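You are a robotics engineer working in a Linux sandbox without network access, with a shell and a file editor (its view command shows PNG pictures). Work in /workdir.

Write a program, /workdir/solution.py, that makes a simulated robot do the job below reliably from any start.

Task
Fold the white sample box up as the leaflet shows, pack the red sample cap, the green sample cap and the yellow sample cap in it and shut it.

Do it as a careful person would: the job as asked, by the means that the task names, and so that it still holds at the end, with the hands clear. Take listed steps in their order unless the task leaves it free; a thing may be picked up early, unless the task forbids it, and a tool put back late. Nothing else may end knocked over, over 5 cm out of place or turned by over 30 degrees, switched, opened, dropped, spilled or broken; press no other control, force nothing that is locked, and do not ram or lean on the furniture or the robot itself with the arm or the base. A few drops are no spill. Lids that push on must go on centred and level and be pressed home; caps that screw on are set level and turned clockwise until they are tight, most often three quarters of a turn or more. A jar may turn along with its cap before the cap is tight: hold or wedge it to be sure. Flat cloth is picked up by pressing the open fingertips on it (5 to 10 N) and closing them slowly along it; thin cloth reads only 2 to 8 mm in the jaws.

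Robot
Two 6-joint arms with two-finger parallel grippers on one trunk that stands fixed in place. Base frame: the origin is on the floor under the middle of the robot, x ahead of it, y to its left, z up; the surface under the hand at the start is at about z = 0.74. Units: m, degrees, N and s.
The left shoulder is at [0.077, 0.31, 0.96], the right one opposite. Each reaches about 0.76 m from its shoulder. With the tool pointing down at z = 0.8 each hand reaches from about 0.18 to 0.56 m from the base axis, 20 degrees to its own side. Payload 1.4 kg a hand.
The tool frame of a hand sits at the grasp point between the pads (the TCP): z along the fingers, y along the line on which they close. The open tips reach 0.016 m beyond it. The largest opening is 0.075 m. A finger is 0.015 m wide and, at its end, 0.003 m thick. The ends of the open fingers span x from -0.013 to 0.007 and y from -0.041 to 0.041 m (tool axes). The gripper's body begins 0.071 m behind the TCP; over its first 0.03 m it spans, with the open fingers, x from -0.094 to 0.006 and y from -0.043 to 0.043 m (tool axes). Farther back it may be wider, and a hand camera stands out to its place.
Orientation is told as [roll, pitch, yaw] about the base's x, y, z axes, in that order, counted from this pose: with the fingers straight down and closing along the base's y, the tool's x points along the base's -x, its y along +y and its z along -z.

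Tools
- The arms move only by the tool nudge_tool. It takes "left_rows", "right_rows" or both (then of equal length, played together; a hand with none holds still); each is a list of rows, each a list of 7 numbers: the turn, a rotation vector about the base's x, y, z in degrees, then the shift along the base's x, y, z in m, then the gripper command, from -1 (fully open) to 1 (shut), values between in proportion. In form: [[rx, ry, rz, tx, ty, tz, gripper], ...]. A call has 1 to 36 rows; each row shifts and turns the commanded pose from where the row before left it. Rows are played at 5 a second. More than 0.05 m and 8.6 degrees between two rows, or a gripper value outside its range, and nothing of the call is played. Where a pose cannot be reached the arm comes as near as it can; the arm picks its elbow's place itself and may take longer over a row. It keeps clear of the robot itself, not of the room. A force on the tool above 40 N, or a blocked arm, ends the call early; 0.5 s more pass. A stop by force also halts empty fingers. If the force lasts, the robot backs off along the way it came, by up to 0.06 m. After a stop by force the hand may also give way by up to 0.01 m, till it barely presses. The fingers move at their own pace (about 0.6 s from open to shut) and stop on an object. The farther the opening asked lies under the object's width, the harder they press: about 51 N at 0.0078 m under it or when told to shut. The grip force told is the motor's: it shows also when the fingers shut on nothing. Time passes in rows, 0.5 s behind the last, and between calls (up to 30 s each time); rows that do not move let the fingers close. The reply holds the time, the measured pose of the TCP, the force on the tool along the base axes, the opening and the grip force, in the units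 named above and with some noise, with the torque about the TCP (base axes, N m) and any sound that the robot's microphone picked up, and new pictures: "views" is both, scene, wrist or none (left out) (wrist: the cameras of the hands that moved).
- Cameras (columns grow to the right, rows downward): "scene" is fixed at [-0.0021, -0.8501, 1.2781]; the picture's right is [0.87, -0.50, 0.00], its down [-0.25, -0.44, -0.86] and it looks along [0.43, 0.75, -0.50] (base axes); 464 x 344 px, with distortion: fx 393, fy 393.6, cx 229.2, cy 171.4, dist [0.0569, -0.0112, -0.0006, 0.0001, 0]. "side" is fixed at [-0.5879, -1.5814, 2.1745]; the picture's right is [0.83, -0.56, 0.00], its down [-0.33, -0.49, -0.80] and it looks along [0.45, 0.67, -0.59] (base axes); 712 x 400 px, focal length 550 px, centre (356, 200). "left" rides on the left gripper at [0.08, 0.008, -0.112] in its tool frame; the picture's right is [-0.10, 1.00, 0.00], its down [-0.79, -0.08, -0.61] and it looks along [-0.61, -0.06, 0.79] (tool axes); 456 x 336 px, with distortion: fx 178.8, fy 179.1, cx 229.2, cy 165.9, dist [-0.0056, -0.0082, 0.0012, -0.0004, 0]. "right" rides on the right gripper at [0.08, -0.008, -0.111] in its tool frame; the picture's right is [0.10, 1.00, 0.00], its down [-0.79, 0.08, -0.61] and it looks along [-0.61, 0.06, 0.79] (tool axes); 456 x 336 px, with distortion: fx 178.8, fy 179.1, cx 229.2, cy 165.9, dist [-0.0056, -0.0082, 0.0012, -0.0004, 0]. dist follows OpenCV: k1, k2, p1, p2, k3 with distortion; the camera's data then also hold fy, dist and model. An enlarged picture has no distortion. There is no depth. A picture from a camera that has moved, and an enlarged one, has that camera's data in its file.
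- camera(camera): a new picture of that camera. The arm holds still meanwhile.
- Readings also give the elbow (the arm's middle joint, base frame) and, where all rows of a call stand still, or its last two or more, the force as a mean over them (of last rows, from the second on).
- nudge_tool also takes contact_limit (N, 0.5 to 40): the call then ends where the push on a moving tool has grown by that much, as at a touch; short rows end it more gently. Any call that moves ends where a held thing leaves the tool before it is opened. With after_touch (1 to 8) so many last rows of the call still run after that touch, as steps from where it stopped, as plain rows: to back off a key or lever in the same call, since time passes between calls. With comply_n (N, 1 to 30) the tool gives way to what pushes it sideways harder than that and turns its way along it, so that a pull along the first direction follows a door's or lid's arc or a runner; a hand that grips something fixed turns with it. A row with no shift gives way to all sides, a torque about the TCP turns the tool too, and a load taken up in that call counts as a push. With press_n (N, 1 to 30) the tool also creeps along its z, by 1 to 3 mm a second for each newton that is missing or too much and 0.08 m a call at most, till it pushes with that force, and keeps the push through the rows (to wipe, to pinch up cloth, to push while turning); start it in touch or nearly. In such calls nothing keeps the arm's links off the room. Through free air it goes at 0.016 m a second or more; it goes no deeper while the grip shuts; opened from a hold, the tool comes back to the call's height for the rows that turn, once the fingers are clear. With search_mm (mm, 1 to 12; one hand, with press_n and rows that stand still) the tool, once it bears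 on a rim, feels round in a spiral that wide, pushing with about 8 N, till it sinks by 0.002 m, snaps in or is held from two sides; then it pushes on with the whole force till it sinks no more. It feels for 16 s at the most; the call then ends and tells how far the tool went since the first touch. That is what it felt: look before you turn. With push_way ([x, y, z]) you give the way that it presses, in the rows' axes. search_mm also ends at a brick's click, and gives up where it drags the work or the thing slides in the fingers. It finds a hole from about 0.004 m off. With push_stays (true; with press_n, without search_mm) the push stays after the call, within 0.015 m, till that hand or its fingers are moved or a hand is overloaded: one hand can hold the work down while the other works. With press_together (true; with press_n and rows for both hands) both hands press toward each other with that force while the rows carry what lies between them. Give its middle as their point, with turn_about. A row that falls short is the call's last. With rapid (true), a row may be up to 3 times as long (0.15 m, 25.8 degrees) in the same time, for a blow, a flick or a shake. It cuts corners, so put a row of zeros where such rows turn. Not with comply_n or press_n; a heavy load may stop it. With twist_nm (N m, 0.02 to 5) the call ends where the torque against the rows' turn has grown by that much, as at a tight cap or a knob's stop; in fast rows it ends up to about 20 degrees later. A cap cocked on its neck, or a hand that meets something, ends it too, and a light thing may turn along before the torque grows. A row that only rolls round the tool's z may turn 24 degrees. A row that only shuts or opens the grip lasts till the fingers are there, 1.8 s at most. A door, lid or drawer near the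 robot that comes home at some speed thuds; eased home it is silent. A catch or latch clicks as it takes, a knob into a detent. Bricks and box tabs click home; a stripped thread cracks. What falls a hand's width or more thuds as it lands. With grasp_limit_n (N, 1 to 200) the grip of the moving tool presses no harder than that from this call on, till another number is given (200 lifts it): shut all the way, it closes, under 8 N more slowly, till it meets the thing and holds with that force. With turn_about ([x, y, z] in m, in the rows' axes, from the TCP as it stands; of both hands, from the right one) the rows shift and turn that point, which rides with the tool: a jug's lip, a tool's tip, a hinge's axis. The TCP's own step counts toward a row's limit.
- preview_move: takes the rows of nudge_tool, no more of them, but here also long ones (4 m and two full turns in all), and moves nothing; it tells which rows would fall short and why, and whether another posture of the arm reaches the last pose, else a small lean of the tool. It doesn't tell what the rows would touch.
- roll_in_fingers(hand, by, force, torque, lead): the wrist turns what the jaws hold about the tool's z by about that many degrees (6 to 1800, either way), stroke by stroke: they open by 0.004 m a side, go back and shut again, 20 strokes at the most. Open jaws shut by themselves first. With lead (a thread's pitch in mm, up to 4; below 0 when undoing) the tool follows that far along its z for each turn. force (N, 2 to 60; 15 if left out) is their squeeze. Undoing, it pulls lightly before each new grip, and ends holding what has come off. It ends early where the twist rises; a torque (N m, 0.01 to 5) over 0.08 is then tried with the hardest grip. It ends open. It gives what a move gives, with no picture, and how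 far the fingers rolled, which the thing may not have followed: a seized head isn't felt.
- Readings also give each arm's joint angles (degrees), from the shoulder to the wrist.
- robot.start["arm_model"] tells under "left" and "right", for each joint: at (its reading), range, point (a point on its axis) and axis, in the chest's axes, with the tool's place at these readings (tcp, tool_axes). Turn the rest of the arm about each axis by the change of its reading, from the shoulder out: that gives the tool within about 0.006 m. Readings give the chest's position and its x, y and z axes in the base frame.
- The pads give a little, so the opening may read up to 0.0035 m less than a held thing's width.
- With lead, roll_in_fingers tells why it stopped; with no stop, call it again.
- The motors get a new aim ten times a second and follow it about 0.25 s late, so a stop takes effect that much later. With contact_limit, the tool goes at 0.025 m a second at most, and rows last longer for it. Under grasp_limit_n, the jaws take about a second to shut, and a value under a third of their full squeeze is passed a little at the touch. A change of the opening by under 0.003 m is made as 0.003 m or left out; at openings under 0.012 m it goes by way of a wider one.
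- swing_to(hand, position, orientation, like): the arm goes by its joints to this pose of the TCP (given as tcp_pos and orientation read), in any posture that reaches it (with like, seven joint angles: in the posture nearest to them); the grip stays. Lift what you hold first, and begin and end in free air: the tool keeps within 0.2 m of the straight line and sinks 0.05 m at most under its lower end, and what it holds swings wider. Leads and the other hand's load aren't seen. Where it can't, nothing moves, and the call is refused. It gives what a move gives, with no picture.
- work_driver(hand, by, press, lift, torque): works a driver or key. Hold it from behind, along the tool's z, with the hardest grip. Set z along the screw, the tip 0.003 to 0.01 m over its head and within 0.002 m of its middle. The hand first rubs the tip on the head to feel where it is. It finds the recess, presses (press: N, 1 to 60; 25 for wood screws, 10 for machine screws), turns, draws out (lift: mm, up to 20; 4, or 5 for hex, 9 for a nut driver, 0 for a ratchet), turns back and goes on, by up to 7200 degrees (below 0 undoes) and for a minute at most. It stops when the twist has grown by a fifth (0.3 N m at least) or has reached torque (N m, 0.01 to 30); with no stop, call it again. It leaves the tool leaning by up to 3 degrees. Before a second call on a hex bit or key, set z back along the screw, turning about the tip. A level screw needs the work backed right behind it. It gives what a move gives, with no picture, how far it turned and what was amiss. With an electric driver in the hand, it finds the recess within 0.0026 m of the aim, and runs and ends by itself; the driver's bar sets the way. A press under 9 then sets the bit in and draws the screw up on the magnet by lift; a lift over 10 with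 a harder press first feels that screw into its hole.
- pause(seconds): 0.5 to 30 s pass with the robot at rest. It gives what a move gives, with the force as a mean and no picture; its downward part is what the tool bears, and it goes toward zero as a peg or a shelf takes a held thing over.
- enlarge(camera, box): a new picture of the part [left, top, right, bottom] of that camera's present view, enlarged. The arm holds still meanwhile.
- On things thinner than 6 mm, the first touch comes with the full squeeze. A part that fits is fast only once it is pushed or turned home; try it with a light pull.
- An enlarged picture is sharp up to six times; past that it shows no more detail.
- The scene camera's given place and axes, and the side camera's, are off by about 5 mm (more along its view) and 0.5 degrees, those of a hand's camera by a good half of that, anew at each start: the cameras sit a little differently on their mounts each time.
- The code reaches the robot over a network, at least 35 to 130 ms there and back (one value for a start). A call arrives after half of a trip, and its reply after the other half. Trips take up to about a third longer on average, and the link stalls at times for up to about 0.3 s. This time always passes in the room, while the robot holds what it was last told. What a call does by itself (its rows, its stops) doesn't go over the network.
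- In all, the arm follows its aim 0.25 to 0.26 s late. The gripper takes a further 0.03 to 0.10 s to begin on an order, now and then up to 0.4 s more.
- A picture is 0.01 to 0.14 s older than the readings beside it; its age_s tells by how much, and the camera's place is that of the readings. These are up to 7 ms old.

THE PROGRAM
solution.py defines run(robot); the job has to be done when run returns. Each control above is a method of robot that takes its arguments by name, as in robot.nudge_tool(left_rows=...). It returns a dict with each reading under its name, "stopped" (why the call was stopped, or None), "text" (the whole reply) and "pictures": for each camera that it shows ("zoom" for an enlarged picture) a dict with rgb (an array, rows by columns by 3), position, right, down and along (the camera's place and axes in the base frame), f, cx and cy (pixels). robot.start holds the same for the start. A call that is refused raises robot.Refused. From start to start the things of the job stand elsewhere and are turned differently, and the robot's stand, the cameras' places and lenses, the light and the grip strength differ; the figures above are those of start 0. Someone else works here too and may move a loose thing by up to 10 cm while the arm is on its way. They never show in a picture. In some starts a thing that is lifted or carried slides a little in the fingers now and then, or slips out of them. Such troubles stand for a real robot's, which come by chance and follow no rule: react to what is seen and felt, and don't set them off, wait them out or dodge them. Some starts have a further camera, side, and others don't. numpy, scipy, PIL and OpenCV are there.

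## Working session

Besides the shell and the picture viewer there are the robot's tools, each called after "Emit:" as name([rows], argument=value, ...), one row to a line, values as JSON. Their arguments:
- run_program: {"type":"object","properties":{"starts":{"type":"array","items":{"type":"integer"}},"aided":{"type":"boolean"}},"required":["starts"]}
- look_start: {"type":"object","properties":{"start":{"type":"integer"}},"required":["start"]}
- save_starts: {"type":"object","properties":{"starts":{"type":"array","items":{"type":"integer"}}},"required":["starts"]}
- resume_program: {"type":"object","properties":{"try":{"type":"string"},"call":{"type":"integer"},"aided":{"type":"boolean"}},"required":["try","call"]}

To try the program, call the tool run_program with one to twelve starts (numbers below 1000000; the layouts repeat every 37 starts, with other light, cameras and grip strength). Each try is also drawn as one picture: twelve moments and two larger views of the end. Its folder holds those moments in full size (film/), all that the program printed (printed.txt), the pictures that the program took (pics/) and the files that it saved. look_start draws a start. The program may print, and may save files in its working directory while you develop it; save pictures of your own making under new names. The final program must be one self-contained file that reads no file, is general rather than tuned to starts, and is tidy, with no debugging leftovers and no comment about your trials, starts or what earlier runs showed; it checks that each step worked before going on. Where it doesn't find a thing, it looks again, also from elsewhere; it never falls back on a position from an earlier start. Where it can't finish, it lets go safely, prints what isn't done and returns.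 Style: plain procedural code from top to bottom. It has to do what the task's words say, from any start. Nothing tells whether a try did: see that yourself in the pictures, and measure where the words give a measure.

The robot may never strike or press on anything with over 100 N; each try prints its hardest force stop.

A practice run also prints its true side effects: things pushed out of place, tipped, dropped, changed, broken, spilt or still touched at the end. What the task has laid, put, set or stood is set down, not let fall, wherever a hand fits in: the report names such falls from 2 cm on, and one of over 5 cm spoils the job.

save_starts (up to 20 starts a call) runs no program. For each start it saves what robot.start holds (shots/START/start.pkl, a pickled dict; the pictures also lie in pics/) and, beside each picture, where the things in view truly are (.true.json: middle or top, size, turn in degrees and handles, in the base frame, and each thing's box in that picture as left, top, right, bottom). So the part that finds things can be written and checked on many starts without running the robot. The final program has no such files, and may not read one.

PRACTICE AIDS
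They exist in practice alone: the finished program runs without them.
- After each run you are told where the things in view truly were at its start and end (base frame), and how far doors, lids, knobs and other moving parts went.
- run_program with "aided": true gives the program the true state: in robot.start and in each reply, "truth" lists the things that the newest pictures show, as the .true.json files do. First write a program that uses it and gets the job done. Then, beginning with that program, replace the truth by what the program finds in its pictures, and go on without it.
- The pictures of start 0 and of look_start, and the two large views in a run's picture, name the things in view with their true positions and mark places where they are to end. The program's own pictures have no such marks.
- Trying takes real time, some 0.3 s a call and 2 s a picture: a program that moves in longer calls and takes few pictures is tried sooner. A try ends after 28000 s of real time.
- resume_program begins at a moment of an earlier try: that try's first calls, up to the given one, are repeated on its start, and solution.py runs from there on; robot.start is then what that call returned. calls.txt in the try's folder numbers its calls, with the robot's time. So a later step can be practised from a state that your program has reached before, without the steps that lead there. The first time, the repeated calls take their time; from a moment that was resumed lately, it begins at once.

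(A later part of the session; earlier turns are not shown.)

Emit:
run_program(starts=[200,201,202,203,204,205,206,207,208,209,210,211])

```text
start 200: the program ran to its end; ended at 1086 s after 722 calls; force stops 0; side effects: none; picture: runs/142_start200/film.png
truly, at the start (base frame, m): white sample box middle [0.492, -0.201, 0.741], turned 164.0 degrees; red sample cap middle [0.361, 0.02, 0.753], turned -95.0 degrees; white sample box inside top [0.492, -0.203, 0.743], turned 164.0 degrees; green sample cap middle [0.482, 0.072, 0.753], turned -170.0 degrees; yellow sample cap middle [0.343, 0.161, 0.753], turned -2.0 degrees; white sample box right back ear middle [0.352, -0.282, 0.741], turned to 0.0 degrees (shut 90.0, open 0.0); white sample box right side middle [0.385, -0.17, 0.741], turned to 0.0 degrees (shut 90.0, open 0.0); white sample box back wall middle [0.459, -0.314, 0.741], turned to -0.0 degrees (shut 90.0, open 0.0); purple paste jar middle [0.335, 0.245, 0.759], turned -90.0 degrees; white sample box right lid wing middle [0.329, -0.396, 0.741], turned to 0.0 degrees (shut 90.0, open 0.0); white sample box right front ear middle [0.418, -0.057, 0.741], turned to -0.0 degrees (shut 90.0, open 0.0); white sample box lid middle [0.428, -0.421, 0.741], turned to 0.0 degrees (shut 90.0, open 0.0); white sample box front wall middle [0.525, -0.089, 0.741], turned to -0.0 degrees (shut 90.0, open 0.0); white sample box left back ear middle [0.567, -0.345, 0.741], turned to 0.0 degrees (shut 90.0, open 0.0); white sample box left side middle [0.6, -0.233, 0.741], turned to 0.0 degrees (shut 90.0, open 0.0); white sample box wall top middle [0.534, -0.061, 0.741], turned to -0.0 degrees (shut 90.0, open 0.0)
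truly, at the end (base frame, m): white sample box middle [0.383, 0.001, 0.741], turned -180.0 degrees; red sample cap middle [0.381, -0.045, 0.756], turned -120.0 degrees; white sample box inside top [0.383, 0.0, 0.743], turned -180.0 degrees; green sample cap middle [0.419, 0.023, 0.756], turned -112.0 degrees; yellow sample cap middle [0.347, 0.02, 0.756], turned 59.0 degrees; white sample box wall top middle [0.382, 0.09, 0.793], turned to 82.8 degrees (shut 90.0, open 0.0); white sample box right front ear middle [0.325, 0.089, 0.767], turned to 89.6 degrees (shut 90.0, open 0.0); white sample box right lid wing middle [0.302, -0.003, 0.77], turned to 93.5 degrees (shut 90.0, open 0.0); white sample box right side middle [0.296, 0.001, 0.767], turned to 90.3 degrees (shut 90.0, open 0.0); white sample box inner wall middle [0.382, 0.086, 0.768], turned to 96.3 degrees (shut 90.0, open 0.0); white sample box lid middle [0.383, -0.006, 0.79], turned to 94.3 degrees (shut 90.0, open 0.0); white sample box front wall middle [0.382, 0.093, 0.767], turned to 89.5 degrees (shut 90.0, open 0.0); white sample box lid flap middle [0.382, 0.081, 0.766], turned to 85.5 degrees (shut 90.0, open 0.0); white sample box left front ear middle [0.439, 0.09, 0.767], turned to 89.6 degrees (shut 90.0, open 0.0); white sample box right back ear middle [0.325, -0.087, 0.767], turned to 89.5 degrees (shut 90.0, open 0.0); white sample box left lid wing middle [0.463, -0.003, 0.77], turned to 93.5 degrees (shut 90.0, open 0.0)
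truly, parts that move: white sample box right back ear turns from 90 (shut) to 0 (open) degrees: 0 at the start, -78.3 to 172 on the way, 89.5 at the end; white sample box right side turns from 90 (shut) to 0 (open) degrees: 0 at the start, 0 to 161 on the way, 90.3 at the end; white sample box back wall turns from 90 (shut) to 0 (open) degrees: -0 at the start, -2.1 to 90.6 on the way, 87.7 at the end; white sample box right lid wing turns from 90 (shut) to 0 (open) degrees: 0 at the start, 0 to 169 on the way, 93.5 at the end; white sample box right front ear turns from 90 (shut) to 0 (open) degrees: -0 at the start, -78.4 to 172 on the way, 89.6 at the end; white sample box lid turns from 90 (shut) to 0 (open) degrees: 0 at the start, -1.1 to 94.3 on the way, 94.3 at the end; white sample box front wall turns from 90 (shut) to 0 (open) degrees: -0 at the start, -1.2 to 90.7 on the way, 89.5 at the end; white sample box left back ear turns from 90 (shut) to 0 (open) degrees: 0 at the start, -78.2 to 160.5 on the way, 89.5 at the end
The box is folded, packed and shut.

start 201: the program ran to its end; ended at 1151 s after 752 calls; force stops 0; side effects: none; picture: runs/142_start201/film.png
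truly, at the start (base frame, m): white sample box middle [0.478, -0.183, 0.741], turned 148.0 degrees; red sample cap middle [0.429, 0.175, 0.753], turned 64.0 degrees; white sample box inside top [0.477, -0.184, 0.743], turned 148.0 degrees; green sample cap middle [0.59, 0.108, 0.753], turned 26.0 degrees; yellow sample cap middle [0.749, 0.17, 0.753], turned -100.0 degrees; purple paste jar middle [0.385, 0.295, 0.759], turned -90.0 degrees; white sample box right front ear middle [0.446, -0.024, 0.741], turned to -0.0 degrees (shut 90.0, open 0.0); white sample box right back ear middle [0.321, -0.222, 0.741], turned to 0.0 degrees (shut 90.0, open 0.0); white sample box right side middle [0.383, -0.123, 0.741], turned to 0.0 degrees (shut 90.0, open 0.0); white sample box right lid wing middle [0.268, -0.325, 0.741], turned to 0.0 degrees (shut 90.0, open 0.0); white sample box back wall middle [0.415, -0.282, 0.741], turned to -0.0 degrees (shut 90.0, open 0.0); white sample box inner wall middle [0.571, -0.035, 0.741], turned to -0.0 degrees (shut 90.0, open 0.0); white paste jar middle [0.385, 0.465, 0.759], turned -90.0 degrees; white sample box wall top middle [0.556, -0.059, 0.741], turned to -0.0 degrees (shut 90.0, open 0.0); white sample box lid middle [0.356, -0.377, 0.741], turned to -0.0 degrees (shut 90.0, open 0.0); white sample box front wall middle [0.541, -0.084, 0.741], turned to -0.0 degrees (shut 90.0, open 0.0)
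truly, at the end (base frame, m): white sample box middle [0.42, 0.028, 0.741], turned 176.0 degrees; red sample cap middle [0.415, -0.015, 0.756], turned -5.0 degrees; green sample cap middle [0.38, 0.053, 0.756], turned 41.0 degrees; yellow sample cap middle [0.456, 0.047, 0.756], turned -8.0 degrees; white sample box wall top middle [0.425, 0.116, 0.793], turned to 81.8 degrees (shut 90.0, open 0.0); white sample box right front ear middle [0.368, 0.12, 0.767], turned to 89.6 degrees (shut 90.0, open 0.0); white sample box right side middle [0.333, 0.033, 0.767], turned to 90.2 degrees (shut 90.0, open 0.0); white sample box right lid wing middle [0.339, 0.029, 0.769], turned to 93.1 degrees (shut 90.0, open 0.0); white sample box inner wall middle [0.425, 0.112, 0.768], turned to 97.3 degrees (shut 90.0, open 0.0); white sample box front wall middle [0.425, 0.119, 0.767], turned to 89.5 degrees (shut 90.0, open 0.0); white sample box lid middle [0.419, 0.021, 0.789], turned to 94.3 degrees (shut 90.0, open 0.0); white sample box lid flap middle [0.425, 0.108, 0.765], turned to 85.5 degrees (shut 90.0, open 0.0); white sample box left front ear middle [0.482, 0.112, 0.767], turned to 89.6 degrees (shut 90.0, open 0.0); white sample box right back ear middle [0.356, -0.056, 0.767], turned to 91.8 degrees (shut 90.0, open 0.0); white sample box left lid wing middle [0.497, 0.019, 0.769], turned to 100.7 degrees (shut 90.0, open 0.0); white sample box left side middle [0.506, 0.022, 0.767], turned to 90.4 degrees (shut 90.0, open 0.0)
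truly, parts that move: white sample box right front ear turns from 90 (shut) to 0 (open) degrees: -0 at the start, -75.5 to 172 on the way, 89.6 at the end; white sample box right back ear turns from 90 (shut) to 0 (open) degrees: 0 at the start, -75.5 to 172 on the way, 91.8 at the end; white sample box right side turns from 90 (shut) to 0 (open) degrees: 0 at the start, 0 to 160.3 on the way, 90.2 at the end; white sample box right lid wing turns from 90 (shut) to 0 (open) degrees: 0 at the start, -0.5 to 169.6 on the way, 93.1 at the end; white sample box back wall turns from 90 (shut) to 0 (open) degrees: -0 at the start, -9.3 to 90.7 on the way, 87.9 at the end; white sample box inner wall turns from 90 (shut) to 0 (open) degrees: -0 at the start, -0.2 to 109.6 on the way, 97.3 at the end; white sample box wall top turns from 90 (shut) to 0 (open) degrees: -0 at the start, -0.1 to 97.5 on the way, 81.8 at the end; white sample box lid turns from 90 (shut) to 0 (open) degrees: -0 at the start, -1.1 to 94.3 on the way, 94.3 at the end
Trouble before a back ear is in: the right hand is held up
The box is folded, packed and shut.

start 202: the program ran to its end; ended at 1277 s after 799 calls; force stops 0; side effects: none; picture: runs/142_start202/film.png
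truly, at the start (base frame, m): white sample box middle [0.388, -0.146, 0.741], turned -140.0 degrees; red sample cap middle [0.334, 0.16, 0.753], turned 111.0 degrees; white sample box inside top [0.389, -0.147, 0.743], turned -140.0 degrees; green sample cap middle [0.474, 0.127, 0.753], turned -94.0 degrees; yellow sample cap middle [0.603, 0.252, 0.753], turned -105.0 degrees; white sample box front wall middle [0.313, -0.056, 0.741], turned to -0.0 degrees (shut 90.0, open 0.0); white sample box wall top middle [0.294, -0.034, 0.741], turned to -0.0 degrees (shut 90.0, open 0.0); white sample box right front ear middle [0.227, -0.128, 0.741], turned to -0.0 degrees (shut 90.0, open 0.0); white sample box right side middle [0.302, -0.218, 0.741], turned to 0.0 degrees (shut 90.0, open 0.0); white sample box inner wall middle [0.276, -0.012, 0.741], turned to 0.0 degrees (shut 90.0, open 0.0); white sample box left front ear middle [0.398, 0.016, 0.741], turned to -0.0 degrees (shut 90.0, open 0.0); white sample box left side middle [0.474, -0.074, 0.741], turned to 0.0 degrees (shut 90.0, open 0.0); white sample box back wall middle [0.463, -0.236, 0.741], turned to -0.0 degrees (shut 90.0, open 0.0); white sample box right back ear middle [0.377, -0.307, 0.741], turned to 0.0 degrees (shut 90.0, open 0.0); purple paste jar middle [0.285, 0.345, 0.759], turned -90.0 degrees; white sample box left back ear middle [0.549, -0.163, 0.741], turned to 0.0 degrees (shut 90.0, open 0.0)
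truly, at the end (base frame, m): white sample box middle [0.401, 0.047, 0.741], turned 175.0 degrees; red sample cap middle [0.396, 0.002, 0.756], turned 57.0 degrees; white sample box inside top [0.4, 0.045, 0.743], turned 175.0 degrees; green sample cap middle [0.367, 0.071, 0.756], turned -100.0 degrees; yellow sample cap middle [0.44, 0.065, 0.756], turned -103.0 degrees; white sample box wall top middle [0.408, 0.135, 0.793], turned to 81.7 degrees (shut 90.0, open 0.0); white sample box right front ear middle [0.351, 0.14, 0.767], turned to 89.6 degrees (shut 90.0, open 0.0); white sample box right lid wing middle [0.32, 0.05, 0.771], turned to 95.6 degrees (shut 90.0, open 0.0); white sample box right side middle [0.314, 0.055, 0.767], turned to 90.2 degrees (shut 90.0, open 0.0); white sample box lid middle [0.4, 0.04, 0.791], turned to 93.1 degrees (shut 90.0, open 0.0); white sample box lid flap middle [0.408, 0.127, 0.769], turned to 86.7 degrees (shut 90.0, open 0.0); white sample box inner wall middle [0.408, 0.131, 0.768], turned to 97.4 degrees (shut 90.0, open 0.0); white sample box front wall middle [0.409, 0.139, 0.767], turned to 89.5 degrees (shut 90.0, open 0.0); white sample box left front ear middle [0.465, 0.13, 0.767], turned to 89.6 degrees (shut 90.0, open 0.0); white sample box right back ear middle [0.335, -0.035, 0.767], turned to 91.2 degrees (shut 90.0, open 0.0); white sample box left lid wing middle [0.481, 0.036, 0.771], turned to 93.6 degrees (shut 90.0, open 0.0)
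truly, parts that move: white sample box front wall turns from 90 (shut) to 0 (open) degrees: -0 at the start, -0.1 to 90.7 on the way, 89.5 at the end; white sample box wall top turns from 90 (shut) to 0 (open) degrees: -0 at the start, -0.3 to 97.4 on the way, 81.7 at the end; white sample box right front ear turns from 90 (shut) to 0 (open) degrees: -0 at the start, -78.9 to 172 on the way, 89.6 at the end; white sample box right side turns from 90 (shut) to 0 (open) degrees: 0 at the start, 0 to 161.3 on the way, 90.2 at the end; white sample box inner wall turns from 90 (shut) to 0 (open) degrees: 0 at the start, -0.2 to 108.1 on the way, 97.4 at the end; white sample box left front ear turns from 90 (shut) to 0 (open) degrees: -0 at the start, -77.7 to 169.2 on the way, 89.6 at the end; white sample box left side turns from 90 (shut) to 0 (open) degrees: 0 at the start, 0 to 160.8 on the way, 90.2 at the end; white sample box back wall turns from 90 (shut) to 0 (open) degrees: -0 at the start, -2.6 to 90.6 on the way, 87.7 at the end
The box is folded, packed and shut.

start 203: the program ran to its end; ended at 929 s after 601 calls; force stops 0; side effects: none; picture: runs/142_start203/film.png
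truly, at the start (base frame, m): white sample box middle [0.415, -0.091, 0.741], turned 166.0 degrees; red sample cap middle [0.341, 0.253, 0.753], turned 147.0 degrees; white sample box inside top [0.415, -0.093, 0.743], turned 166.0 degrees; green sample cap middle [0.492, 0.226, 0.753], turned 130.0 degrees; yellow sample cap middle [0.651, 0.242, 0.753], turned -137.0 degrees; white sample box right side middle [0.306, -0.065, 0.741], turned to -0.0 degrees (shut 90.0, open 0.0); white sample box right back ear middle [0.279, -0.179, 0.741], turned to 0.0 degrees (shut 90.0, open 0.0); white sample box right front ear middle [0.334, 0.049, 0.741], turned to -0.0 degrees (shut 90.0, open 0.0); white paste jar middle [0.335, 0.565, 0.759], turned -90.0 degrees; purple paste jar middle [0.335, 0.395, 0.759], turned -90.0 degrees; white sample box back wall middle [0.387, -0.205, 0.741], turned to -0.0 degrees (shut 90.0, open 0.0); white sample box front wall middle [0.442, 0.023, 0.741], turned to -0.0 degrees (shut 90.0, open 0.0); white sample box wall top middle [0.449, 0.051, 0.741], turned to -0.0 degrees (shut 90.0, open 0.0); white sample box inner wall middle [0.456, 0.078, 0.741], turned to -0.0 degrees (shut 90.0, open 0.0); white sample box right lid wing middle [0.261, -0.294, 0.741], turned to 0.0 degrees (shut 90.0, open 0.0); white sample box left side middle [0.524, -0.118, 0.741], turned to 0.0 degrees (shut 90.0, open 0.0)
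truly, at the end (base frame, m): white sample box middle [0.392, 0.043, 0.741], turned 178.0 degrees; white sample box inside top [0.392, 0.041, 0.743], turned 178.0 degrees; green sample cap middle [0.358, 0.063, 0.756], turned 102.0 degrees; yellow sample cap middle [0.427, 0.062, 0.756], turned -123.0 degrees; white sample box wall top middle [0.395, 0.131, 0.793], turned to 83.3 degrees (shut 90.0, open 0.0); white sample box right front ear middle [0.338, 0.133, 0.767], turned to 89.6 degrees (shut 90.0, open 0.0); white sample box right lid wing middle [0.312, 0.042, 0.773], turned to 94.4 degrees (shut 90.0, open 0.0); white sample box lid middle [0.392, 0.036, 0.793], turned to 92.4 degrees (shut 90.0, open 0.0); white sample box right side middle [0.306, 0.045, 0.767], turned to 90.6 degrees (shut 90.0, open 0.0); white sample box lid flap middle [0.395, 0.123, 0.772], turned to 87.3 degrees (shut 90.0, open 0.0); white sample box inner wall middle [0.395, 0.128, 0.768], turned to 95.9 degrees (shut 90.0, open 0.0); white sample box front wall middle [0.395, 0.135, 0.767], turned to 89.5 degrees (shut 90.0, open 0.0); white sample box left front ear middle [0.452, 0.129, 0.767], turned to 89.6 degrees (shut 90.0, open 0.0); white sample box right back ear middle [0.332, -0.043, 0.767], turned to 90.5 degrees (shut 90.0, open 0.0); white sample box left lid wing middle [0.472, 0.037, 0.773], turned to 95.7 degrees (shut 90.0, open 0.0); white sample box back wall middle [0.389, -0.05, 0.767], turned to 87.6 degrees (shut 90.0, open 0.0)
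truly, parts that move: white sample box right side turns from 90 (shut) to 0 (open) degrees: -0 at the start, -0 to 161.2 on the way, 90.6 at the end; white sample box right back ear turns from 90 (shut) to 0 (open) degrees: 0 at the start, -78.9 to 172 on the way, 90.5 at the end; white sample box right front ear turns from 90 (shut) to 0 (open) degrees: -0 at the start, -78.9 to 172 on the way, 89.6 at the end; white sample box back wall turns from 90 (shut) to 0 (open) degrees: -0 at the start, -2.1 to 90.6 on the way, 87.6 at the end; white sample box front wall turns from 90 (shut) to 0 (open) degrees: -0 at the start, -0.3 to 90.7 on the way, 89.5 at the end; white sample box wall top turns from 90 (shut) to 0 (open) degrees: -0 at the start, -0 to 97.8 on the way, 83.3 at the end; white sample box inner wall turns from 90 (shut) to 0 (open) degrees: -0 at the start, -0 to 110.2 on the way, 95.9 at the end; white sample box right lid wing turns from 90 (shut) to 0 (open) degrees: 0 at the start, 0 to 170.3 on the way, 94.4 at the end
The box is folded, packed and shut.

start 204: the program ran to its end; ended at 1090 s after 684 calls; force stops 0; side effects: none; picture: runs/142_start204/film.png
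truly, at the start (base frame, m): white sample box middle [0.452, -0.128, 0.741], turned 153.0 degrees; red sample cap middle [0.64, 0.115, 0.753], turned 49.0 degrees; white sample box inside top [0.451, -0.13, 0.743], turned 153.0 degrees; green sample cap middle [0.501, 0.206, 0.753], turned -43.0 degrees; yellow sample cap middle [0.533, 0.103, 0.753], turned 86.0 degrees; white sample box right back ear middle [0.299, -0.182, 0.741], turned to 0.0 degrees (shut 90.0, open 0.0); white sample box right side middle [0.352, -0.078, 0.741], turned to 0.0 degrees (shut 90.0, open 0.0); purple paste jar middle [0.335, 0.295, 0.759], turned -90.0 degrees; white sample box back wall middle [0.399, -0.233, 0.741], turned to -0.0 degrees (shut 90.0, open 0.0); white sample box right lid wing middle [0.256, -0.29, 0.741], turned to 0.0 degrees (shut 90.0, open 0.0); white sample box right front ear middle [0.405, 0.027, 0.741], turned to -0.0 degrees (shut 90.0, open 0.0); white sample box lid middle [0.348, -0.333, 0.741], turned to 0.0 degrees (shut 90.0, open 0.0); white sample box front wall middle [0.505, -0.024, 0.741], turned to -0.0 degrees (shut 90.0, open 0.0); white sample box wall top middle [0.518, 0.002, 0.741], turned to -0.0 degrees (shut 90.0, open 0.0); white sample box left back ear middle [0.499, -0.283, 0.741], turned to 0.0 degrees (shut 90.0, open 0.0); white sample box left side middle [0.552, -0.179, 0.741], turned to 0.0 degrees (shut 90.0, open 0.0)
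truly, at the end (base frame, m): white sample box middle [0.395, 0.019, 0.741], turned 175.0 degrees; red sample cap middle [0.389, -0.026, 0.756], turned 80.0 degrees; white sample box inside top [0.394, 0.017, 0.743], turned 175.0 degrees; green sample cap middle [0.36, 0.041, 0.756], turned -32.0 degrees; yellow sample cap middle [0.429, 0.036, 0.756], turned 135.0 degrees; white sample box wall top middle [0.402, 0.107, 0.793], turned to 82.0 degrees (shut 90.0, open 0.0); white sample box right front ear middle [0.345, 0.112, 0.767], turned to 89.6 degrees (shut 90.0, open 0.0); white sample box right lid wing middle [0.314, 0.022, 0.772], turned to 95.6 degrees (shut 90.0, open 0.0); white sample box right side middle [0.308, 0.026, 0.767], turned to 90.0 degrees (shut 90.0, open 0.0); white sample box lid flap middle [0.401, 0.099, 0.77], turned to 86.9 degrees (shut 90.0, open 0.0); white sample box lid middle [0.394, 0.012, 0.792], turned to 92.8 degrees (shut 90.0, open 0.0); white sample box inner wall middle [0.401, 0.104, 0.768], turned to 97.1 degrees (shut 90.0, open 0.0); white sample box front wall middle [0.402, 0.111, 0.767], turned to 89.5 degrees (shut 90.0, open 0.0); white sample box left front ear middle [0.459, 0.103, 0.767], turned to 89.6 degrees (shut 90.0, open 0.0); white sample box right back ear middle [0.33, -0.064, 0.767], turned to 91.0 degrees (shut 90.0, open 0.0); white sample box left lid wing middle [0.475, 0.009, 0.772], turned to 92.4 degrees (shut 90.0, open 0.0)
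truly, parts that move: white sample box right back ear turns from 90 (shut) to 0 (open) degrees: 0 at the start, -78.3 to 172 on the way, 91 at the end; white sample box right side turns from 90 (shut) to 0 (open) degrees: 0 at the start, 0 to 161 on the way, 90 at the end; white sample box back wall turns from 90 (shut) to 0 (open) degrees: -0 at the start, -2.1 to 90.6 on the way, 87.7 at the end; white sample box right lid wing turns from 90 (shut) to 0 (open) degrees: 0 at the start, 0 to 172 on the way, 95.6 at the end; white sample box right front ear turns from 90 (shut) to 0 (open) degrees: -0 at the start, -78.3 to 172 on the way, 89.6 at the end; white sample box lid turns from 90 (shut) to 0 (open) degrees: 0 at the start, -1.1 to 92.8 on the way, 92.8 at the end; white sample box front wall turns from 90 (shut) to 0 (open) degrees: -0 at the start, -1.5 to 90.8 on the way, 89.5 at the end; white sample box wall top turns from 90 (shut) to 0 (open) degrees: -0 at the start, -0 to 96.8 on the way, 82 at the end
The box is folded, packed and shut.

start 205: the program ran to its end; ended at 1115 s after 720 calls; force stops 0; side effects: none; picture: runs/142_start205/film.png
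truly, at the start (base frame, m): white sample box middle [0.46, -0.249, 0.741], turned -141.0 degrees; red sample cap middle [0.368, 0.049, 0.753], turned 155.0 degrees; white sample box inside top [0.461, -0.25, 0.743], turned -141.0 degrees; green sample cap middle [0.586, 0.139, 0.753], turned 54.0 degrees; yellow sample cap middle [0.554, 0.035, 0.753], turned 117.0 degrees; white paste jar middle [0.335, 0.465, 0.759], turned -90.0 degrees; white sample box right front ear middle [0.299, -0.227, 0.741], turned to -0.0 degrees (shut 90.0, open 0.0); white sample box right side middle [0.372, -0.319, 0.741], turned to 0.0 degrees (shut 90.0, open 0.0); purple paste jar middle [0.335, 0.295, 0.759], turned -90.0 degrees; white sample box front wall middle [0.386, -0.158, 0.741], turned to -0.0 degrees (shut 90.0, open 0.0); white sample box wall top middle [0.368, -0.135, 0.741], turned to -0.0 degrees (shut 90.0, open 0.0); white sample box inner wall middle [0.351, -0.113, 0.741], turned to 0.0 degrees (shut 90.0, open 0.0); teal box middle [0.52, 0.38, 0.767], turned -90.0 degrees; white sample box right back ear middle [0.445, -0.41, 0.741], turned to 0.0 degrees (shut 90.0, open 0.0); white sample box left front ear middle [0.474, -0.087, 0.741], turned to -0.0 degrees (shut 90.0, open 0.0); white sample box back wall middle [0.533, -0.341, 0.741], turned to -0.0 degrees (shut 90.0, open 0.0)
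truly, at the end (base frame, m): white sample box middle [0.394, 0.037, 0.741], turned 177.0 degrees; red sample cap middle [0.391, -0.005, 0.756], turned 94.0 degrees; white sample box inside top [0.394, 0.036, 0.743], turned 177.0 degrees; green sample cap middle [0.356, 0.06, 0.756], turned 63.0 degrees; yellow sample cap middle [0.432, 0.055, 0.756], turned 164.0 degrees; white sample box wall top middle [0.399, 0.126, 0.793], turned to 82.4 degrees (shut 90.0, open 0.0); white sample box right front ear middle [0.342, 0.129, 0.767], turned to 89.6 degrees (shut 90.0, open 0.0); white sample box right lid wing middle [0.313, 0.038, 0.771], turned to 93.2 degrees (shut 90.0, open 0.0); white sample box lid flap middle [0.399, 0.117, 0.769], turned to 86.5 degrees (shut 90.0, open 0.0); white sample box inner wall middle [0.399, 0.122, 0.768], turned to 96.7 degrees (shut 90.0, open 0.0); white sample box right side middle [0.308, 0.042, 0.767], turned to 90.1 degrees (shut 90.0, open 0.0); white sample box front wall middle [0.399, 0.129, 0.767], turned to 89.5 degrees (shut 90.0, open 0.0); white sample box lid middle [0.394, 0.03, 0.791], turned to 93.3 degrees (shut 90.0, open 0.0); white sample box left front ear middle [0.456, 0.122, 0.767], turned to 89.6 degrees (shut 90.0, open 0.0); white sample box right back ear middle [0.332, -0.048, 0.767], turned to 89.5 degrees (shut 90.0, open 0.0); white sample box left lid wing middle [0.475, 0.029, 0.771], turned to 93.3 degrees (shut 90.0, open 0.0)
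truly, parts that move: white sample box right front ear turns from 90 (shut) to 0 (open) degrees: -0 at the start, -78.1 to 172 on the way, 89.6 at the end; white sample box right side turns from 90 (shut) to 0 (open) degrees: 0 at the start, 0 to 160.9 on the way, 90.1 at the end; white sample box front wall turns from 90 (shut) to 0 (open) degrees: -0 at the start, -0.1 to 90.6 on the way, 89.5 at the end; white sample box wall top turns from 90 (shut) to 0 (open) degrees: -0 at the start, -0.4 to 97.2 on the way, 82.4 at the end; white sample box inner wall turns from 90 (shut) to 0 (open) degrees: 0 at the start, -0.3 to 108.8 on the way, 96.7 at the end; white sample box right back ear turns from 90 (shut) to 0 (open) degrees: 0 at the start, -78.1 to 172 on the way, 89.5 at the end; white sample box left front ear turns from 90 (shut) to 0 (open) degrees: -0 at the start, -76.9 to 171.5 on the way, 89.6 at the end; white sample box back wall turns from 90 (shut) to 0 (open) degrees: -0 at the start, -2.2 to 90.5 on the way, 87.6 at the end
The box is folded, packed and shut.

start 206: the program ran to its end; ended at 676 s after 458 calls; force stops 0; side effects: none; picture: runs/142_start206/film.png
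truly, at the start (base frame, m): white sample box middle [0.387, -0.109, 0.741], turned 157.0 degrees; red sample cap middle [0.366, 0.214, 0.753], turned -6.0 degrees; white sample box inside top [0.386, -0.11, 0.743], turned 157.0 degrees; green sample cap middle [0.536, 0.247, 0.753], turned 112.0 degrees; yellow sample cap middle [0.267, 0.183, 0.753], turned 86.0 degrees; white sample box right side middle [0.283, -0.065, 0.741], turned to 0.0 degrees (shut 90.0, open 0.0); white sample box right back ear middle [0.238, -0.173, 0.741], turned to 0.0 degrees (shut 90.0, open 0.0); white sample box right front ear middle [0.329, 0.043, 0.741], turned to -0.0 degrees (shut 90.0, open 0.0); white sample box back wall middle [0.341, -0.217, 0.741], turned to -0.0 degrees (shut 90.0, open 0.0); white sample box front wall middle [0.432, 0.0, 0.741], turned to -0.0 degrees (shut 90.0, open 0.0); white sample box wall top middle [0.444, 0.026, 0.741], turned to -0.0 degrees (shut 90.0, open 0.0); white sample box inner wall middle [0.455, 0.052, 0.741], turned to 0.0 degrees (shut 90.0, open 0.0); white sample box right lid wing middle [0.202, -0.283, 0.741], turned to 0.0 degrees (shut 90.0, open 0.0); white sample box left side middle [0.49, -0.152, 0.741], turned to 0.0 degrees (shut 90.0, open 0.0); purple paste jar middle [0.235, 0.395, 0.759], turned -90.0 degrees; white sample box lid middle [0.298, -0.32, 0.741], turned to 0.0 degrees (shut 90.0, open 0.0)
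truly, at the end (base frame, m): white sample box middle [0.399, -0.134, 0.742], turned 179.0 degrees; red sample cap middle [0.366, 0.214, 0.753], turned -6.0 degrees; white sample box inside top [0.399, -0.136, 0.743], turned 179.0 degrees; green sample cap middle [0.536, 0.247, 0.753], turned 112.0 degrees; yellow sample cap middle [0.267, 0.183, 0.753], turned 86.0 degrees; white sample box right back ear middle [0.339, -0.22, 0.767], turned to 93.3 degrees (shut 90.0, open 0.0); white sample box left back ear middle [0.455, -0.222, 0.767], turned to 93.8 degrees (shut 90.0, open 0.0); white sample box inner wall middle [0.402, 0.037, 0.76], turned to 13.7 degrees (shut 90.0, open 0.0); white sample box right side middle [0.312, -0.133, 0.767], turned to 90.0 degrees (shut 90.0, open 0.0); white sample box wall top middle [0.401, 0.011, 0.748], turned to 5.8 degrees (shut 90.0, open 0.0); white sample box left side middle [0.485, -0.136, 0.767], turned to 89.7 degrees (shut 90.0, open 0.0); white sample box back wall middle [0.397, -0.252, 0.742], turned to 0.0 degrees (shut 90.0, open 0.0); white sample box front wall middle [0.401, -0.017, 0.744], turned to 6.5 degrees (shut 90.0, open 0.0); white sample box right front ear middle [0.343, -0.047, 0.767], turned to 93.5 degrees (shut 90.0, open 0.0); white sample box left front ear middle [0.458, -0.049, 0.767], turned to 92.8 degrees (shut 90.0, open 0.0); white sample box lid middle [0.394, -0.364, 0.742], turned to -0.0 degrees (shut 90.0, open 0.0)
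truly, parts that move: white sample box right side turns from 90 (shut) to 0 (open) degrees: 0 at the start, 0 to 160.6 on the way, 90 at the end; white sample box right back ear turns from 90 (shut) to 0 (open) degrees: 0 at the start, -77.1 to 172 on the way, 93.3 at the end; white sample box right front ear turns from 90 (shut) to 0 (open) degrees: -0 at the start, -77.1 to 172 on the way, 93.5 at the end; white sample box back wall turns from 90 (shut) to 0 (open) degrees: -0 at the start, -7.6 to 0.1 on the way, 0 at the end; white sample box front wall turns from 90 (shut) to 0 (open) degrees: -0 at the start, -1.3 to 23.9 on the way, 6.5 at the end; white sample box wall top turns from 90 (shut) to 0 (open) degrees: -0 at the start, -0 to 16 on the way, 5.8 at the end; white sample box inner wall turns from 90 (shut) to 0 (open) degrees: 0 at the start, 0 to 36 on the way, 13.7 at the end; white sample box right lid wing turns from 90 (shut) to 0 (open) degrees: 0 at the start, 0 to 0 on the way, 0 at the end
Trouble before a back ear is in: the right hand is held up
The job is not finished: could not see to it that the front wall is up

start 207: the program ran to its end; ended at 996 s after 659 calls; force stops 0; side effects: none; picture: runs/142_start207/film.png
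truly, at the start (base frame, m): white sample box middle [0.482, -0.058, 0.741], turned 166.0 degrees; red sample cap middle [0.333, 0.226, 0.753], turned 101.0 degrees; white sample box inside top [0.481, -0.06, 0.743], turned 166.0 degrees; green sample cap middle [0.448, 0.228, 0.753], turned -60.0 degrees; yellow sample cap middle [0.553, 0.286, 0.753], turned 124.0 degrees; white paste jar middle [0.285, 0.565, 0.759], turned -90.0 degrees; white sample box right side middle [0.373, -0.03, 0.741], turned to 0.0 degrees (shut 90.0, open 0.0); white sample box right back ear middle [0.345, -0.144, 0.741], turned to 0.0 degrees (shut 90.0, open 0.0); purple paste jar middle [0.285, 0.395, 0.759], turned -90.0 degrees; white sample box right front ear middle [0.402, 0.084, 0.741], turned to -0.0 degrees (shut 90.0, open 0.0); white sample box right lid wing middle [0.326, -0.258, 0.741], turned to 0.0 degrees (shut 90.0, open 0.0); white sample box back wall middle [0.453, -0.172, 0.741], turned to -0.0 degrees (shut 90.0, open 0.0); white sample box front wall middle [0.511, 0.056, 0.741], turned to -0.0 degrees (shut 90.0, open 0.0); white sample box wall top middle [0.518, 0.084, 0.741], turned to -0.0 degrees (shut 90.0, open 0.0); white sample box lid middle [0.426, -0.28, 0.741], turned to 0.0 degrees (shut 90.0, open 0.0); teal box middle [0.47, 0.48, 0.767], turned -90.0 degrees
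truly, at the end (base frame, m): white sample box middle [0.404, 0.028, 0.741], turned 177.0 degrees; red sample cap middle [0.398, -0.017, 0.756], turned 136.0 degrees; white sample box inside top [0.404, 0.026, 0.743], turned 177.0 degrees; green sample cap middle [0.371, 0.048, 0.756], turned -88.0 degrees; yellow sample cap middle [0.438, 0.047, 0.756], turned 133.0 degrees; white sample box wall top middle [0.409, 0.116, 0.793], turned to 82.7 degrees (shut 90.0, open 0.0); white sample box right front ear middle [0.352, 0.119, 0.767], turned to 89.6 degrees (shut 90.0, open 0.0); white sample box right lid wing middle [0.323, 0.028, 0.771], turned to 94.2 degrees (shut 90.0, open 0.0); white sample box right side middle [0.318, 0.033, 0.767], turned to 90.3 degrees (shut 90.0, open 0.0); white sample box lid middle [0.404, 0.021, 0.791], turned to 93.2 degrees (shut 90.0, open 0.0); white sample box lid flap middle [0.409, 0.108, 0.769], turned to 86.6 degrees (shut 90.0, open 0.0); white sample box inner wall middle [0.409, 0.112, 0.768], turned to 96.4 degrees (shut 90.0, open 0.0); white sample box front wall middle [0.409, 0.119, 0.767], turned to 89.5 degrees (shut 90.0, open 0.0); white sample box left front ear middle [0.466, 0.113, 0.767], turned to 89.6 degrees (shut 90.0, open 0.0); white sample box right back ear middle [0.341, -0.057, 0.767], turned to 90.6 degrees (shut 90.0, open 0.0); white sample box left lid wing middle [0.484, 0.019, 0.771], turned to 95.0 degrees (shut 90.0, open 0.0)
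truly, parts that move: white sample box right side turns from 90 (shut) to 0 (open) degrees: 0 at the start, 0 to 161.4 on the way, 90.3 at the end; white sample box right back ear turns from 90 (shut) to 0 (open) degrees: 0 at the start, -78.9 to 172 on the way, 90.6 at the end; white sample box right front ear turns from 90 (shut) to 0 (open) degrees: -0 at the start, -78.9 to 172 on the way, 89.6 at the end; white sample box right lid wing turns from 90 (shut) to 0 (open) degrees: 0 at the start, 0 to 170.8 on the way, 94.2 at the end; white sample box back wall turns from 90 (shut) to 0 (open) degrees: -0 at the start, -2.3 to 90.5 on the way, 87.7 at the end; white sample box front wall turns from 90 (shut) to 0 (open) degrees: -0 at the start, -1 to 90.7 on the way, 89.5 at the end; white sample box wall top turns from 90 (shut) to 0 (open) degrees: -0 at the start, -0.1 to 97.8 on the way, 82.7 at the end; white sample box lid turns from 90 (shut) to 0 (open) degrees: 0 at the start, -1.1 to 93.2 on the way, 93.2 at the end
The box is folded, packed and shut.

start 208: the program ran to its end; ended at 1083 s after 678 calls; force stops 0; side effects: none; picture: runs/142_start208/film.png
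truly, at the start (base frame, m): white sample box middle [0.497, -0.176, 0.741], turned 153.0 degrees; red sample cap middle [0.403, 0.202, 0.753], turned -170.0 degrees; white sample box inside top [0.497, -0.177, 0.743], turned 153.0 degrees; green sample cap middle [0.451, 0.106, 0.753], turned 23.0 degrees; yellow sample cap middle [0.601, 0.068, 0.753], turned 79.0 degrees; white paste jar middle [0.385, 0.465, 0.759], turned -90.0 degrees; white sample box right back ear middle [0.344, -0.228, 0.741], turned to 0.0 degrees (shut 90.0, open 0.0); white sample box right side middle [0.398, -0.124, 0.741], turned to 0.0 degrees (shut 90.0, open 0.0); purple paste jar middle [0.385, 0.295, 0.759], turned -90.0 degrees; white sample box right front ear middle [0.452, -0.02, 0.741], turned to -0.0 degrees (shut 90.0, open 0.0); white sample box right lid wing middle [0.3, -0.335, 0.741], turned to 0.0 degrees (shut 90.0, open 0.0); white sample box back wall middle [0.443, -0.28, 0.741], turned to -0.0 degrees (shut 90.0, open 0.0); white sample box lid middle [0.392, -0.379, 0.741], turned to 0.0 degrees (shut 90.0, open 0.0); white sample box front wall middle [0.551, -0.072, 0.741], turned to -0.0 degrees (shut 90.0, open 0.0); white sample box wall top middle [0.565, -0.046, 0.741], turned to -0.0 degrees (shut 90.0, open 0.0); white sample box inner wall middle [0.578, -0.021, 0.741], turned to -0.0 degrees (shut 90.0, open 0.0)
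truly, at the end (base frame, m): white sample box middle [0.419, 0.037, 0.741], turned 177.0 degrees; red sample cap middle [0.418, -0.006, 0.756], turned 128.0 degrees; white sample box inside top [0.419, 0.035, 0.743], turned 177.0 degrees; green sample cap middle [0.384, 0.06, 0.756], turned -7.0 degrees; yellow sample cap middle [0.456, 0.054, 0.756], turned -114.0 degrees; white sample box wall top middle [0.424, 0.125, 0.793], turned to 81.8 degrees (shut 90.0, open 0.0); white sample box right front ear middle [0.367, 0.128, 0.767], turned to 89.6 degrees (shut 90.0, open 0.0); white sample box lid flap middle [0.423, 0.117, 0.771], turned to 87.2 degrees (shut 90.0, open 0.0); white sample box right lid wing middle [0.339, 0.037, 0.772], turned to 96.3 degrees (shut 90.0, open 0.0); white sample box inner wall middle [0.423, 0.122, 0.768], turned to 97.3 degrees (shut 90.0, open 0.0); white sample box lid middle [0.419, 0.03, 0.792], turned to 92.5 degrees (shut 90.0, open 0.0); white sample box front wall middle [0.424, 0.129, 0.767], turned to 89.5 degrees (shut 90.0, open 0.0); white sample box right side middle [0.333, 0.041, 0.767], turned to 90.4 degrees (shut 90.0, open 0.0); white sample box left front ear middle [0.481, 0.123, 0.767], turned to 89.6 degrees (shut 90.0, open 0.0); white sample box right back ear middle [0.357, -0.048, 0.767], turned to 91.1 degrees (shut 90.0, open 0.0); white sample box left lid wing middle [0.501, 0.029, 0.772], turned to 90.6 degrees (shut 90.0, open 0.0)
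truly, parts that move: white sample box right back ear turns from 90 (shut) to 0 (open) degrees: 0 at the start, -78.9 to 172 on the way, 91.1 at the end; white sample box right side turns from 90 (shut) to 0 (open) degrees: 0 at the start, -0.1 to 161.2 on the way, 90.4 at the end; white sample box right front ear turns from 90 (shut) to 0 (open) degrees: -0 at the start, -78.9 to 172 on the way, 89.6 at the end; white sample box right lid wing turns from 90 (shut) to 0 (open) degrees: 0 at the start, -0.2 to 172 on the way, 96.3 at the end; white sample box back wall turns from 90 (shut) to 0 (open) degrees: -0 at the start, -2.3 to 90.6 on the way, 87.7 at the end; white sample box lid turns from 90 (shut) to 0 (open) degrees: 0 at the start, -1.1 to 92.5 on the way, 92.5 at the end; white sample box front wall turns from 90 (shut) to 0 (open) degrees: -0 at the start, -0.9 to 90.8 on the way, 89.5 at the end; white sample box wall top turns from 90 (shut) to 0 (open) degrees: -0 at the start, -0.1 to 98 on the way, 81.8 at the end
Trouble before a side is up: stopped in row 7 (right hand): the arm was blocked (hand on something outside); the commanded pose is now the measured one
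The box is folded, packed and shut.

start 209: the program ran to its end; ended at 1126 s after 736 calls; force stops 0; side effects: none; picture: runs/142_start209/film.png
truly, at the start (base frame, m): white sample box middle [0.524, -0.148, 0.741], turned 176.0 degrees; red sample cap middle [0.371, 0.122, 0.753], turned -44.0 degrees; white sample box inside top [0.524, -0.15, 0.743], turned 176.0 degrees; green sample cap middle [0.516, 0.146, 0.753], turned -12.0 degrees; yellow sample cap middle [0.677, 0.097, 0.753], turned 18.0 degrees; white paste jar middle [0.335, 0.515, 0.759], turned -90.0 degrees; white sample box right side middle [0.412, -0.141, 0.741], turned to 0.0 degrees (shut 90.0, open 0.0); purple paste jar middle [0.335, 0.345, 0.759], turned -90.0 degrees; white sample box right back ear middle [0.404, -0.257, 0.741], turned to 0.0 degrees (shut 90.0, open 0.0); white sample box right front ear middle [0.42, -0.024, 0.741], turned to -0.0 degrees (shut 90.0, open 0.0); white sample box back wall middle [0.516, -0.265, 0.741], turned to -0.0 degrees (shut 90.0, open 0.0); white sample box right lid wing middle [0.407, -0.374, 0.741], turned to 0.0 degrees (shut 90.0, open 0.0); white sample box front wall middle [0.532, -0.031, 0.741], turned to -0.0 degrees (shut 90.0, open 0.0); white sample box wall top middle [0.534, -0.002, 0.741], turned to -0.0 degrees (shut 90.0, open 0.0); white sample box inner wall middle [0.536, 0.026, 0.741], turned to 0.0 degrees (shut 90.0, open 0.0); teal box middle [0.52, 0.43, 0.767], turned -90.0 degrees
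truly, at the end (base frame, m): white sample box middle [0.391, 0.042, 0.741], turned 179.0 degrees; red sample cap middle [0.388, -0.003, 0.756], turned -112.0 degrees; white sample box inside top [0.391, 0.04, 0.743], turned 179.0 degrees; green sample cap middle [0.355, 0.064, 0.756], turned -19.0 degrees; yellow sample cap middle [0.424, 0.061, 0.756], turned 46.0 degrees; white sample box wall top middle [0.392, 0.13, 0.793], turned to 82.1 degrees (shut 90.0, open 0.0); white sample box right front ear middle [0.334, 0.131, 0.767], turned to 89.6 degrees (shut 90.0, open 0.0); white sample box right lid wing middle [0.309, 0.039, 0.772], turned to 90.6 degrees (shut 90.0, open 0.0); white sample box right side middle [0.304, 0.043, 0.767], turned to 90.1 degrees (shut 90.0, open 0.0); white sample box lid middle [0.39, 0.035, 0.792], turned to 93.0 degrees (shut 90.0, open 0.0); white sample box lid flap middle [0.391, 0.122, 0.77], turned to 86.8 degrees (shut 90.0, open 0.0); white sample box inner wall middle [0.392, 0.127, 0.768], turned to 97.0 degrees (shut 90.0, open 0.0); white sample box front wall middle [0.392, 0.134, 0.767], turned to 89.5 degrees (shut 90.0, open 0.0); white sample box left front ear middle [0.449, 0.13, 0.767], turned to 89.6 degrees (shut 90.0, open 0.0); white sample box right back ear middle [0.332, -0.046, 0.767], turned to 89.5 degrees (shut 90.0, open 0.0); white sample box left lid wing middle [0.471, 0.037, 0.772], turned to 93.7 degrees (shut 90.0, open 0.0)
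truly, parts that move: white sample box right side turns from 90 (shut) to 0 (open) degrees: 0 at the start, 0 to 161.1 on the way, 90.1 at the end; white sample box right back ear turns from 90 (shut) to 0 (open) degrees: 0 at the start, -78.8 to 172 on the way, 89.5 at the end; white sample box right front ear turns from 90 (shut) to 0 (open) degrees: -0 at the start, -78.8 to 172 on the way, 89.6 at the end; white sample box back wall turns from 90 (shut) to 0 (open) degrees: -0 at the start, -2 to 90.6 on the way, 87.6 at the end; white sample box right lid wing turns from 90 (shut) to 0 (open) degrees: 0 at the start, 0 to 164.1 on the way, 90.6 at the end; white sample box front wall turns from 90 (shut) to 0 (open) degrees: -0 at the start, -0.1 to 90.6 on the way, 89.5 at the end; white sample box wall top turns from 90 (shut) to 0 (open) degrees: -0 at the start, -0.5 to 97.3 on the way, 82.1 at the end; white sample box inner wall turns from 90 (shut) to 0 (open) degrees: 0 at the start, -0.2 to 109.7 on the way, 97 at the end
The box is folded, packed and shut.

start 210: the program ran to its end; ended at 1136 s after 704 calls; force stops 0; side effects: none; picture: runs/142_start210/film.png
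truly, at the start (base frame, m): white sample box middle [0.494, -0.191, 0.741], turned -178.0 degrees; red sample cap middle [0.388, 0.13, 0.753], turned -87.0 degrees; white sample box inside top [0.494, -0.193, 0.743], turned -178.0 degrees; green sample cap middle [0.632, 0.087, 0.753], turned -110.0 degrees; yellow sample cap middle [0.674, 0.183, 0.753], turned 110.0 degrees; white sample box right side middle [0.382, -0.195, 0.741], turned to 0.0 degrees (shut 90.0, open 0.0); white sample box right front ear middle [0.379, -0.077, 0.741], turned to -0.0 degrees (shut 90.0, open 0.0); white sample box right back ear middle [0.386, -0.311, 0.741], turned to 0.0 degrees (shut 90.0, open 0.0); white sample box front wall middle [0.491, -0.074, 0.741], turned to -0.0 degrees (shut 90.0, open 0.0); white sample box back wall middle [0.498, -0.308, 0.741], turned to -0.0 degrees (shut 90.0, open 0.0); white sample box wall top middle [0.49, -0.045, 0.741], turned to -0.0 degrees (shut 90.0, open 0.0); white sample box inner wall middle [0.489, -0.017, 0.741], turned to 0.0 degrees (shut 90.0, open 0.0); purple paste jar middle [0.385, 0.345, 0.759], turned -90.0 degrees; white sample box right lid wing middle [0.4, -0.427, 0.741], turned to 0.0 degrees (shut 90.0, open 0.0); white sample box left side middle [0.607, -0.188, 0.741], turned to 0.0 degrees (shut 90.0, open 0.0); white sample box left front ear middle [0.603, -0.07, 0.741], turned to -0.0 degrees (shut 90.0, open 0.0)
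truly, at the end (base frame, m): white sample box middle [0.423, 0.038, 0.741], turned 179.0 degrees; red sample cap middle [0.42, -0.004, 0.756], turned -157.0 degrees; white sample box inside top [0.423, 0.036, 0.743], turned 179.0 degrees; green sample cap middle [0.385, 0.06, 0.756], turned -123.0 degrees; yellow sample cap middle [0.461, 0.056, 0.756], turned 111.0 degrees; white sample box wall top middle [0.425, 0.126, 0.793], turned to 83.0 degrees (shut 90.0, open 0.0); white sample box right front ear middle [0.368, 0.127, 0.767], turned to 89.6 degrees (shut 90.0, open 0.0); white sample box right lid wing middle [0.343, 0.036, 0.771], turned to 96.2 degrees (shut 90.0, open 0.0); white sample box right side middle [0.336, 0.04, 0.767], turned to 90.2 degrees (shut 90.0, open 0.0); white sample box lid middle [0.423, 0.031, 0.791], turned to 93.3 degrees (shut 90.0, open 0.0); white sample box lid flap middle [0.424, 0.118, 0.768], turned to 86.5 degrees (shut 90.0, open 0.0); white sample box inner wall middle [0.425, 0.122, 0.768], turned to 96.1 degrees (shut 90.0, open 0.0); white sample box front wall middle [0.425, 0.13, 0.767], turned to 89.5 degrees (shut 90.0, open 0.0); white sample box left front ear middle [0.482, 0.125, 0.767], turned to 89.6 degrees (shut 90.0, open 0.0); white sample box right back ear middle [0.363, -0.049, 0.767], turned to 91.1 degrees (shut 90.0, open 0.0); white sample box left lid wing middle [0.501, 0.032, 0.771], turned to 100.8 degrees (shut 90.0, open 0.0)
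truly, parts that move: white sample box right side turns from 90 (shut) to 0 (open) degrees: 0 at the start, -0.1 to 161.1 on the way, 90.2 at the end; white sample box right front ear turns from 90 (shut) to 0 (open) degrees: -0 at the start, -78.8 to 172 on the way, 89.6 at the end; white sample box right back ear turns from 90 (shut) to 0 (open) degrees: 0 at the start, -78.7 to 172 on the way, 91.1 at the end; white sample box front wall turns from 90 (shut) to 0 (open) degrees: -0 at the start, -0.3 to 90.7 on the way, 89.5 at the end; white sample box back wall turns from 90 (shut) to 0 (open) degrees: -0 at the start, -2 to 90.6 on the way, 87.7 at the end; white sample box wall top turns from 90 (shut) to 0 (open) degrees: -0 at the start, -0 to 97.9 on the way, 83 at the end; white sample box inner wall turns from 90 (shut) to 0 (open) degrees: 0 at the start, -0.1 to 106.9 on the way, 96.1 at the end; white sample box right lid wing turns from 90 (shut) to 0 (open) degrees: 0 at the start, -0.1 to 172 on the way, 96.2 at the end
Trouble before a side is up: stopped in row 7 (right hand): the arm was blocked (hand on something outside); the commanded pose is now the measured one
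Trouble before a wing is up: stopped in row 7 (right hand): the arm was blocked (hand on something outside); the commanded pose is now the measured one
The box is folded, packed and shut.

start 211: the program ran to its end; ended at 1063 s after 694 calls; force stops 0; side effects: none; picture: runs/142_start211/film.png
truly, at the start (base frame, m): white sample box middle [0.449, -0.278, 0.741], turned -159.0 degrees; red sample cap middle [0.521, 0.199, 0.753], turned -162.0 degrees; white sample box inside top [0.45, -0.28, 0.743], turned -159.0 degrees; green sample cap middle [0.481, 0.02, 0.753], turned -83.0 degrees; yellow sample cap middle [0.613, 0.172, 0.753], turned 26.0 degrees; white paste jar middle [0.335, 0.465, 0.759], turned -90.0 degrees; white sample box right front ear middle [0.302, -0.209, 0.741], turned to -0.0 degrees (shut 90.0, open 0.0); white sample box front wall middle [0.406, -0.169, 0.741], turned to -0.0 degrees (shut 90.0, open 0.0); white sample box wall top middle [0.396, -0.142, 0.741], turned to -0.0 degrees (shut 90.0, open 0.0); white sample box inner wall middle [0.386, -0.115, 0.741], turned to 0.0 degrees (shut 90.0, open 0.0); white sample box right side middle [0.345, -0.319, 0.741], turned to 0.0 degrees (shut 90.0, open 0.0); white sample box left front ear middle [0.511, -0.128, 0.741], turned to -0.0 degrees (shut 90.0, open 0.0); purple paste jar middle [0.335, 0.295, 0.759], turned -90.0 degrees; white sample box left side middle [0.554, -0.237, 0.741], turned to 0.0 degrees (shut 90.0, open 0.0); teal box middle [0.52, 0.38, 0.767], turned -90.0 degrees; white sample box right back ear middle [0.388, -0.428, 0.741], turned to 0.0 degrees (shut 90.0, open 0.0)
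truly, at the end (base frame, m): white sample box middle [0.395, 0.03, 0.741], turned 176.0 degrees; red sample cap middle [0.392, -0.012, 0.756], turned 117.0 degrees; yellow sample cap middle [0.428, 0.048, 0.756], turned 14.0 degrees; white sample box wall top middle [0.402, 0.119, 0.793], turned to 83.1 degrees (shut 90.0, open 0.0); white sample box right front ear middle [0.345, 0.123, 0.767], turned to 89.6 degrees (shut 90.0, open 0.0); white sample box right lid wing middle [0.314, 0.033, 0.772], turned to 93.8 degrees (shut 90.0, open 0.0); white sample box lid flap middle [0.401, 0.11, 0.77], turned to 86.8 degrees (shut 90.0, open 0.0); white sample box right side middle [0.309, 0.037, 0.767], turned to 90.3 degrees (shut 90.0, open 0.0); white sample box inner wall middle [0.402, 0.115, 0.768], turned to 96.1 degrees (shut 90.0, open 0.0); white sample box front wall middle [0.402, 0.122, 0.767], turned to 89.5 degrees (shut 90.0, open 0.0); white sample box lid middle [0.395, 0.023, 0.792], turned to 92.9 degrees (shut 90.0, open 0.0); white sample box left front ear middle [0.459, 0.114, 0.767], turned to 89.6 degrees (shut 90.0, open 0.0); white sample box right back ear middle [0.331, -0.053, 0.767], turned to 90.7 degrees (shut 90.0, open 0.0); white sample box left lid wing middle [0.476, 0.02, 0.772], turned to 92.9 degrees (shut 90.0, open 0.0); white sample box left side middle [0.481, 0.024, 0.767], turned to 90.1 degrees (shut 90.0, open 0.0); white sample box back wall middle [0.388, -0.062, 0.767], turned to 87.6 degrees (shut 90.0, open 0.0)
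truly, parts that move: white sample box right front ear turns from 90 (shut) to 0 (open) degrees: -0 at the start, -78.7 to 172 on the way, 89.6 at the end; white sample box front wall turns from 90 (shut) to 0 (open) degrees: -0 at the start, -0.5 to 90.8 on the way, 89.5 at the end; white sample box wall top turns from 90 (shut) to 0 (open) degrees: -0 at the start, -0.1 to 97.9 on the way, 83.1 at the end; white sample box inner wall turns from 90 (shut) to 0 (open) degrees: 0 at the start, -0.2 to 105.3 on the way, 96.1 at the end; white sample box right side turns from 90 (shut) to 0 (open) degrees: 0 at the start, 0 to 161.1 on the way, 90.3 at the end; white sample box left front ear turns from 90 (shut) to 0 (open) degrees: -0 at the start, -77.5 to 172 on the way, 89.6 at the end; white sample box left side turns from 90 (shut) to 0 (open) degrees: 0 at the start, 0 to 160.8 on the way, 90.1 at the end; white sample box right back ear turns from 90 (shut) to 0 (open) degrees: 0 at the start, -78.7 to 172 on the way, 90.7 at the end
The box is folded, packed and shut.
```

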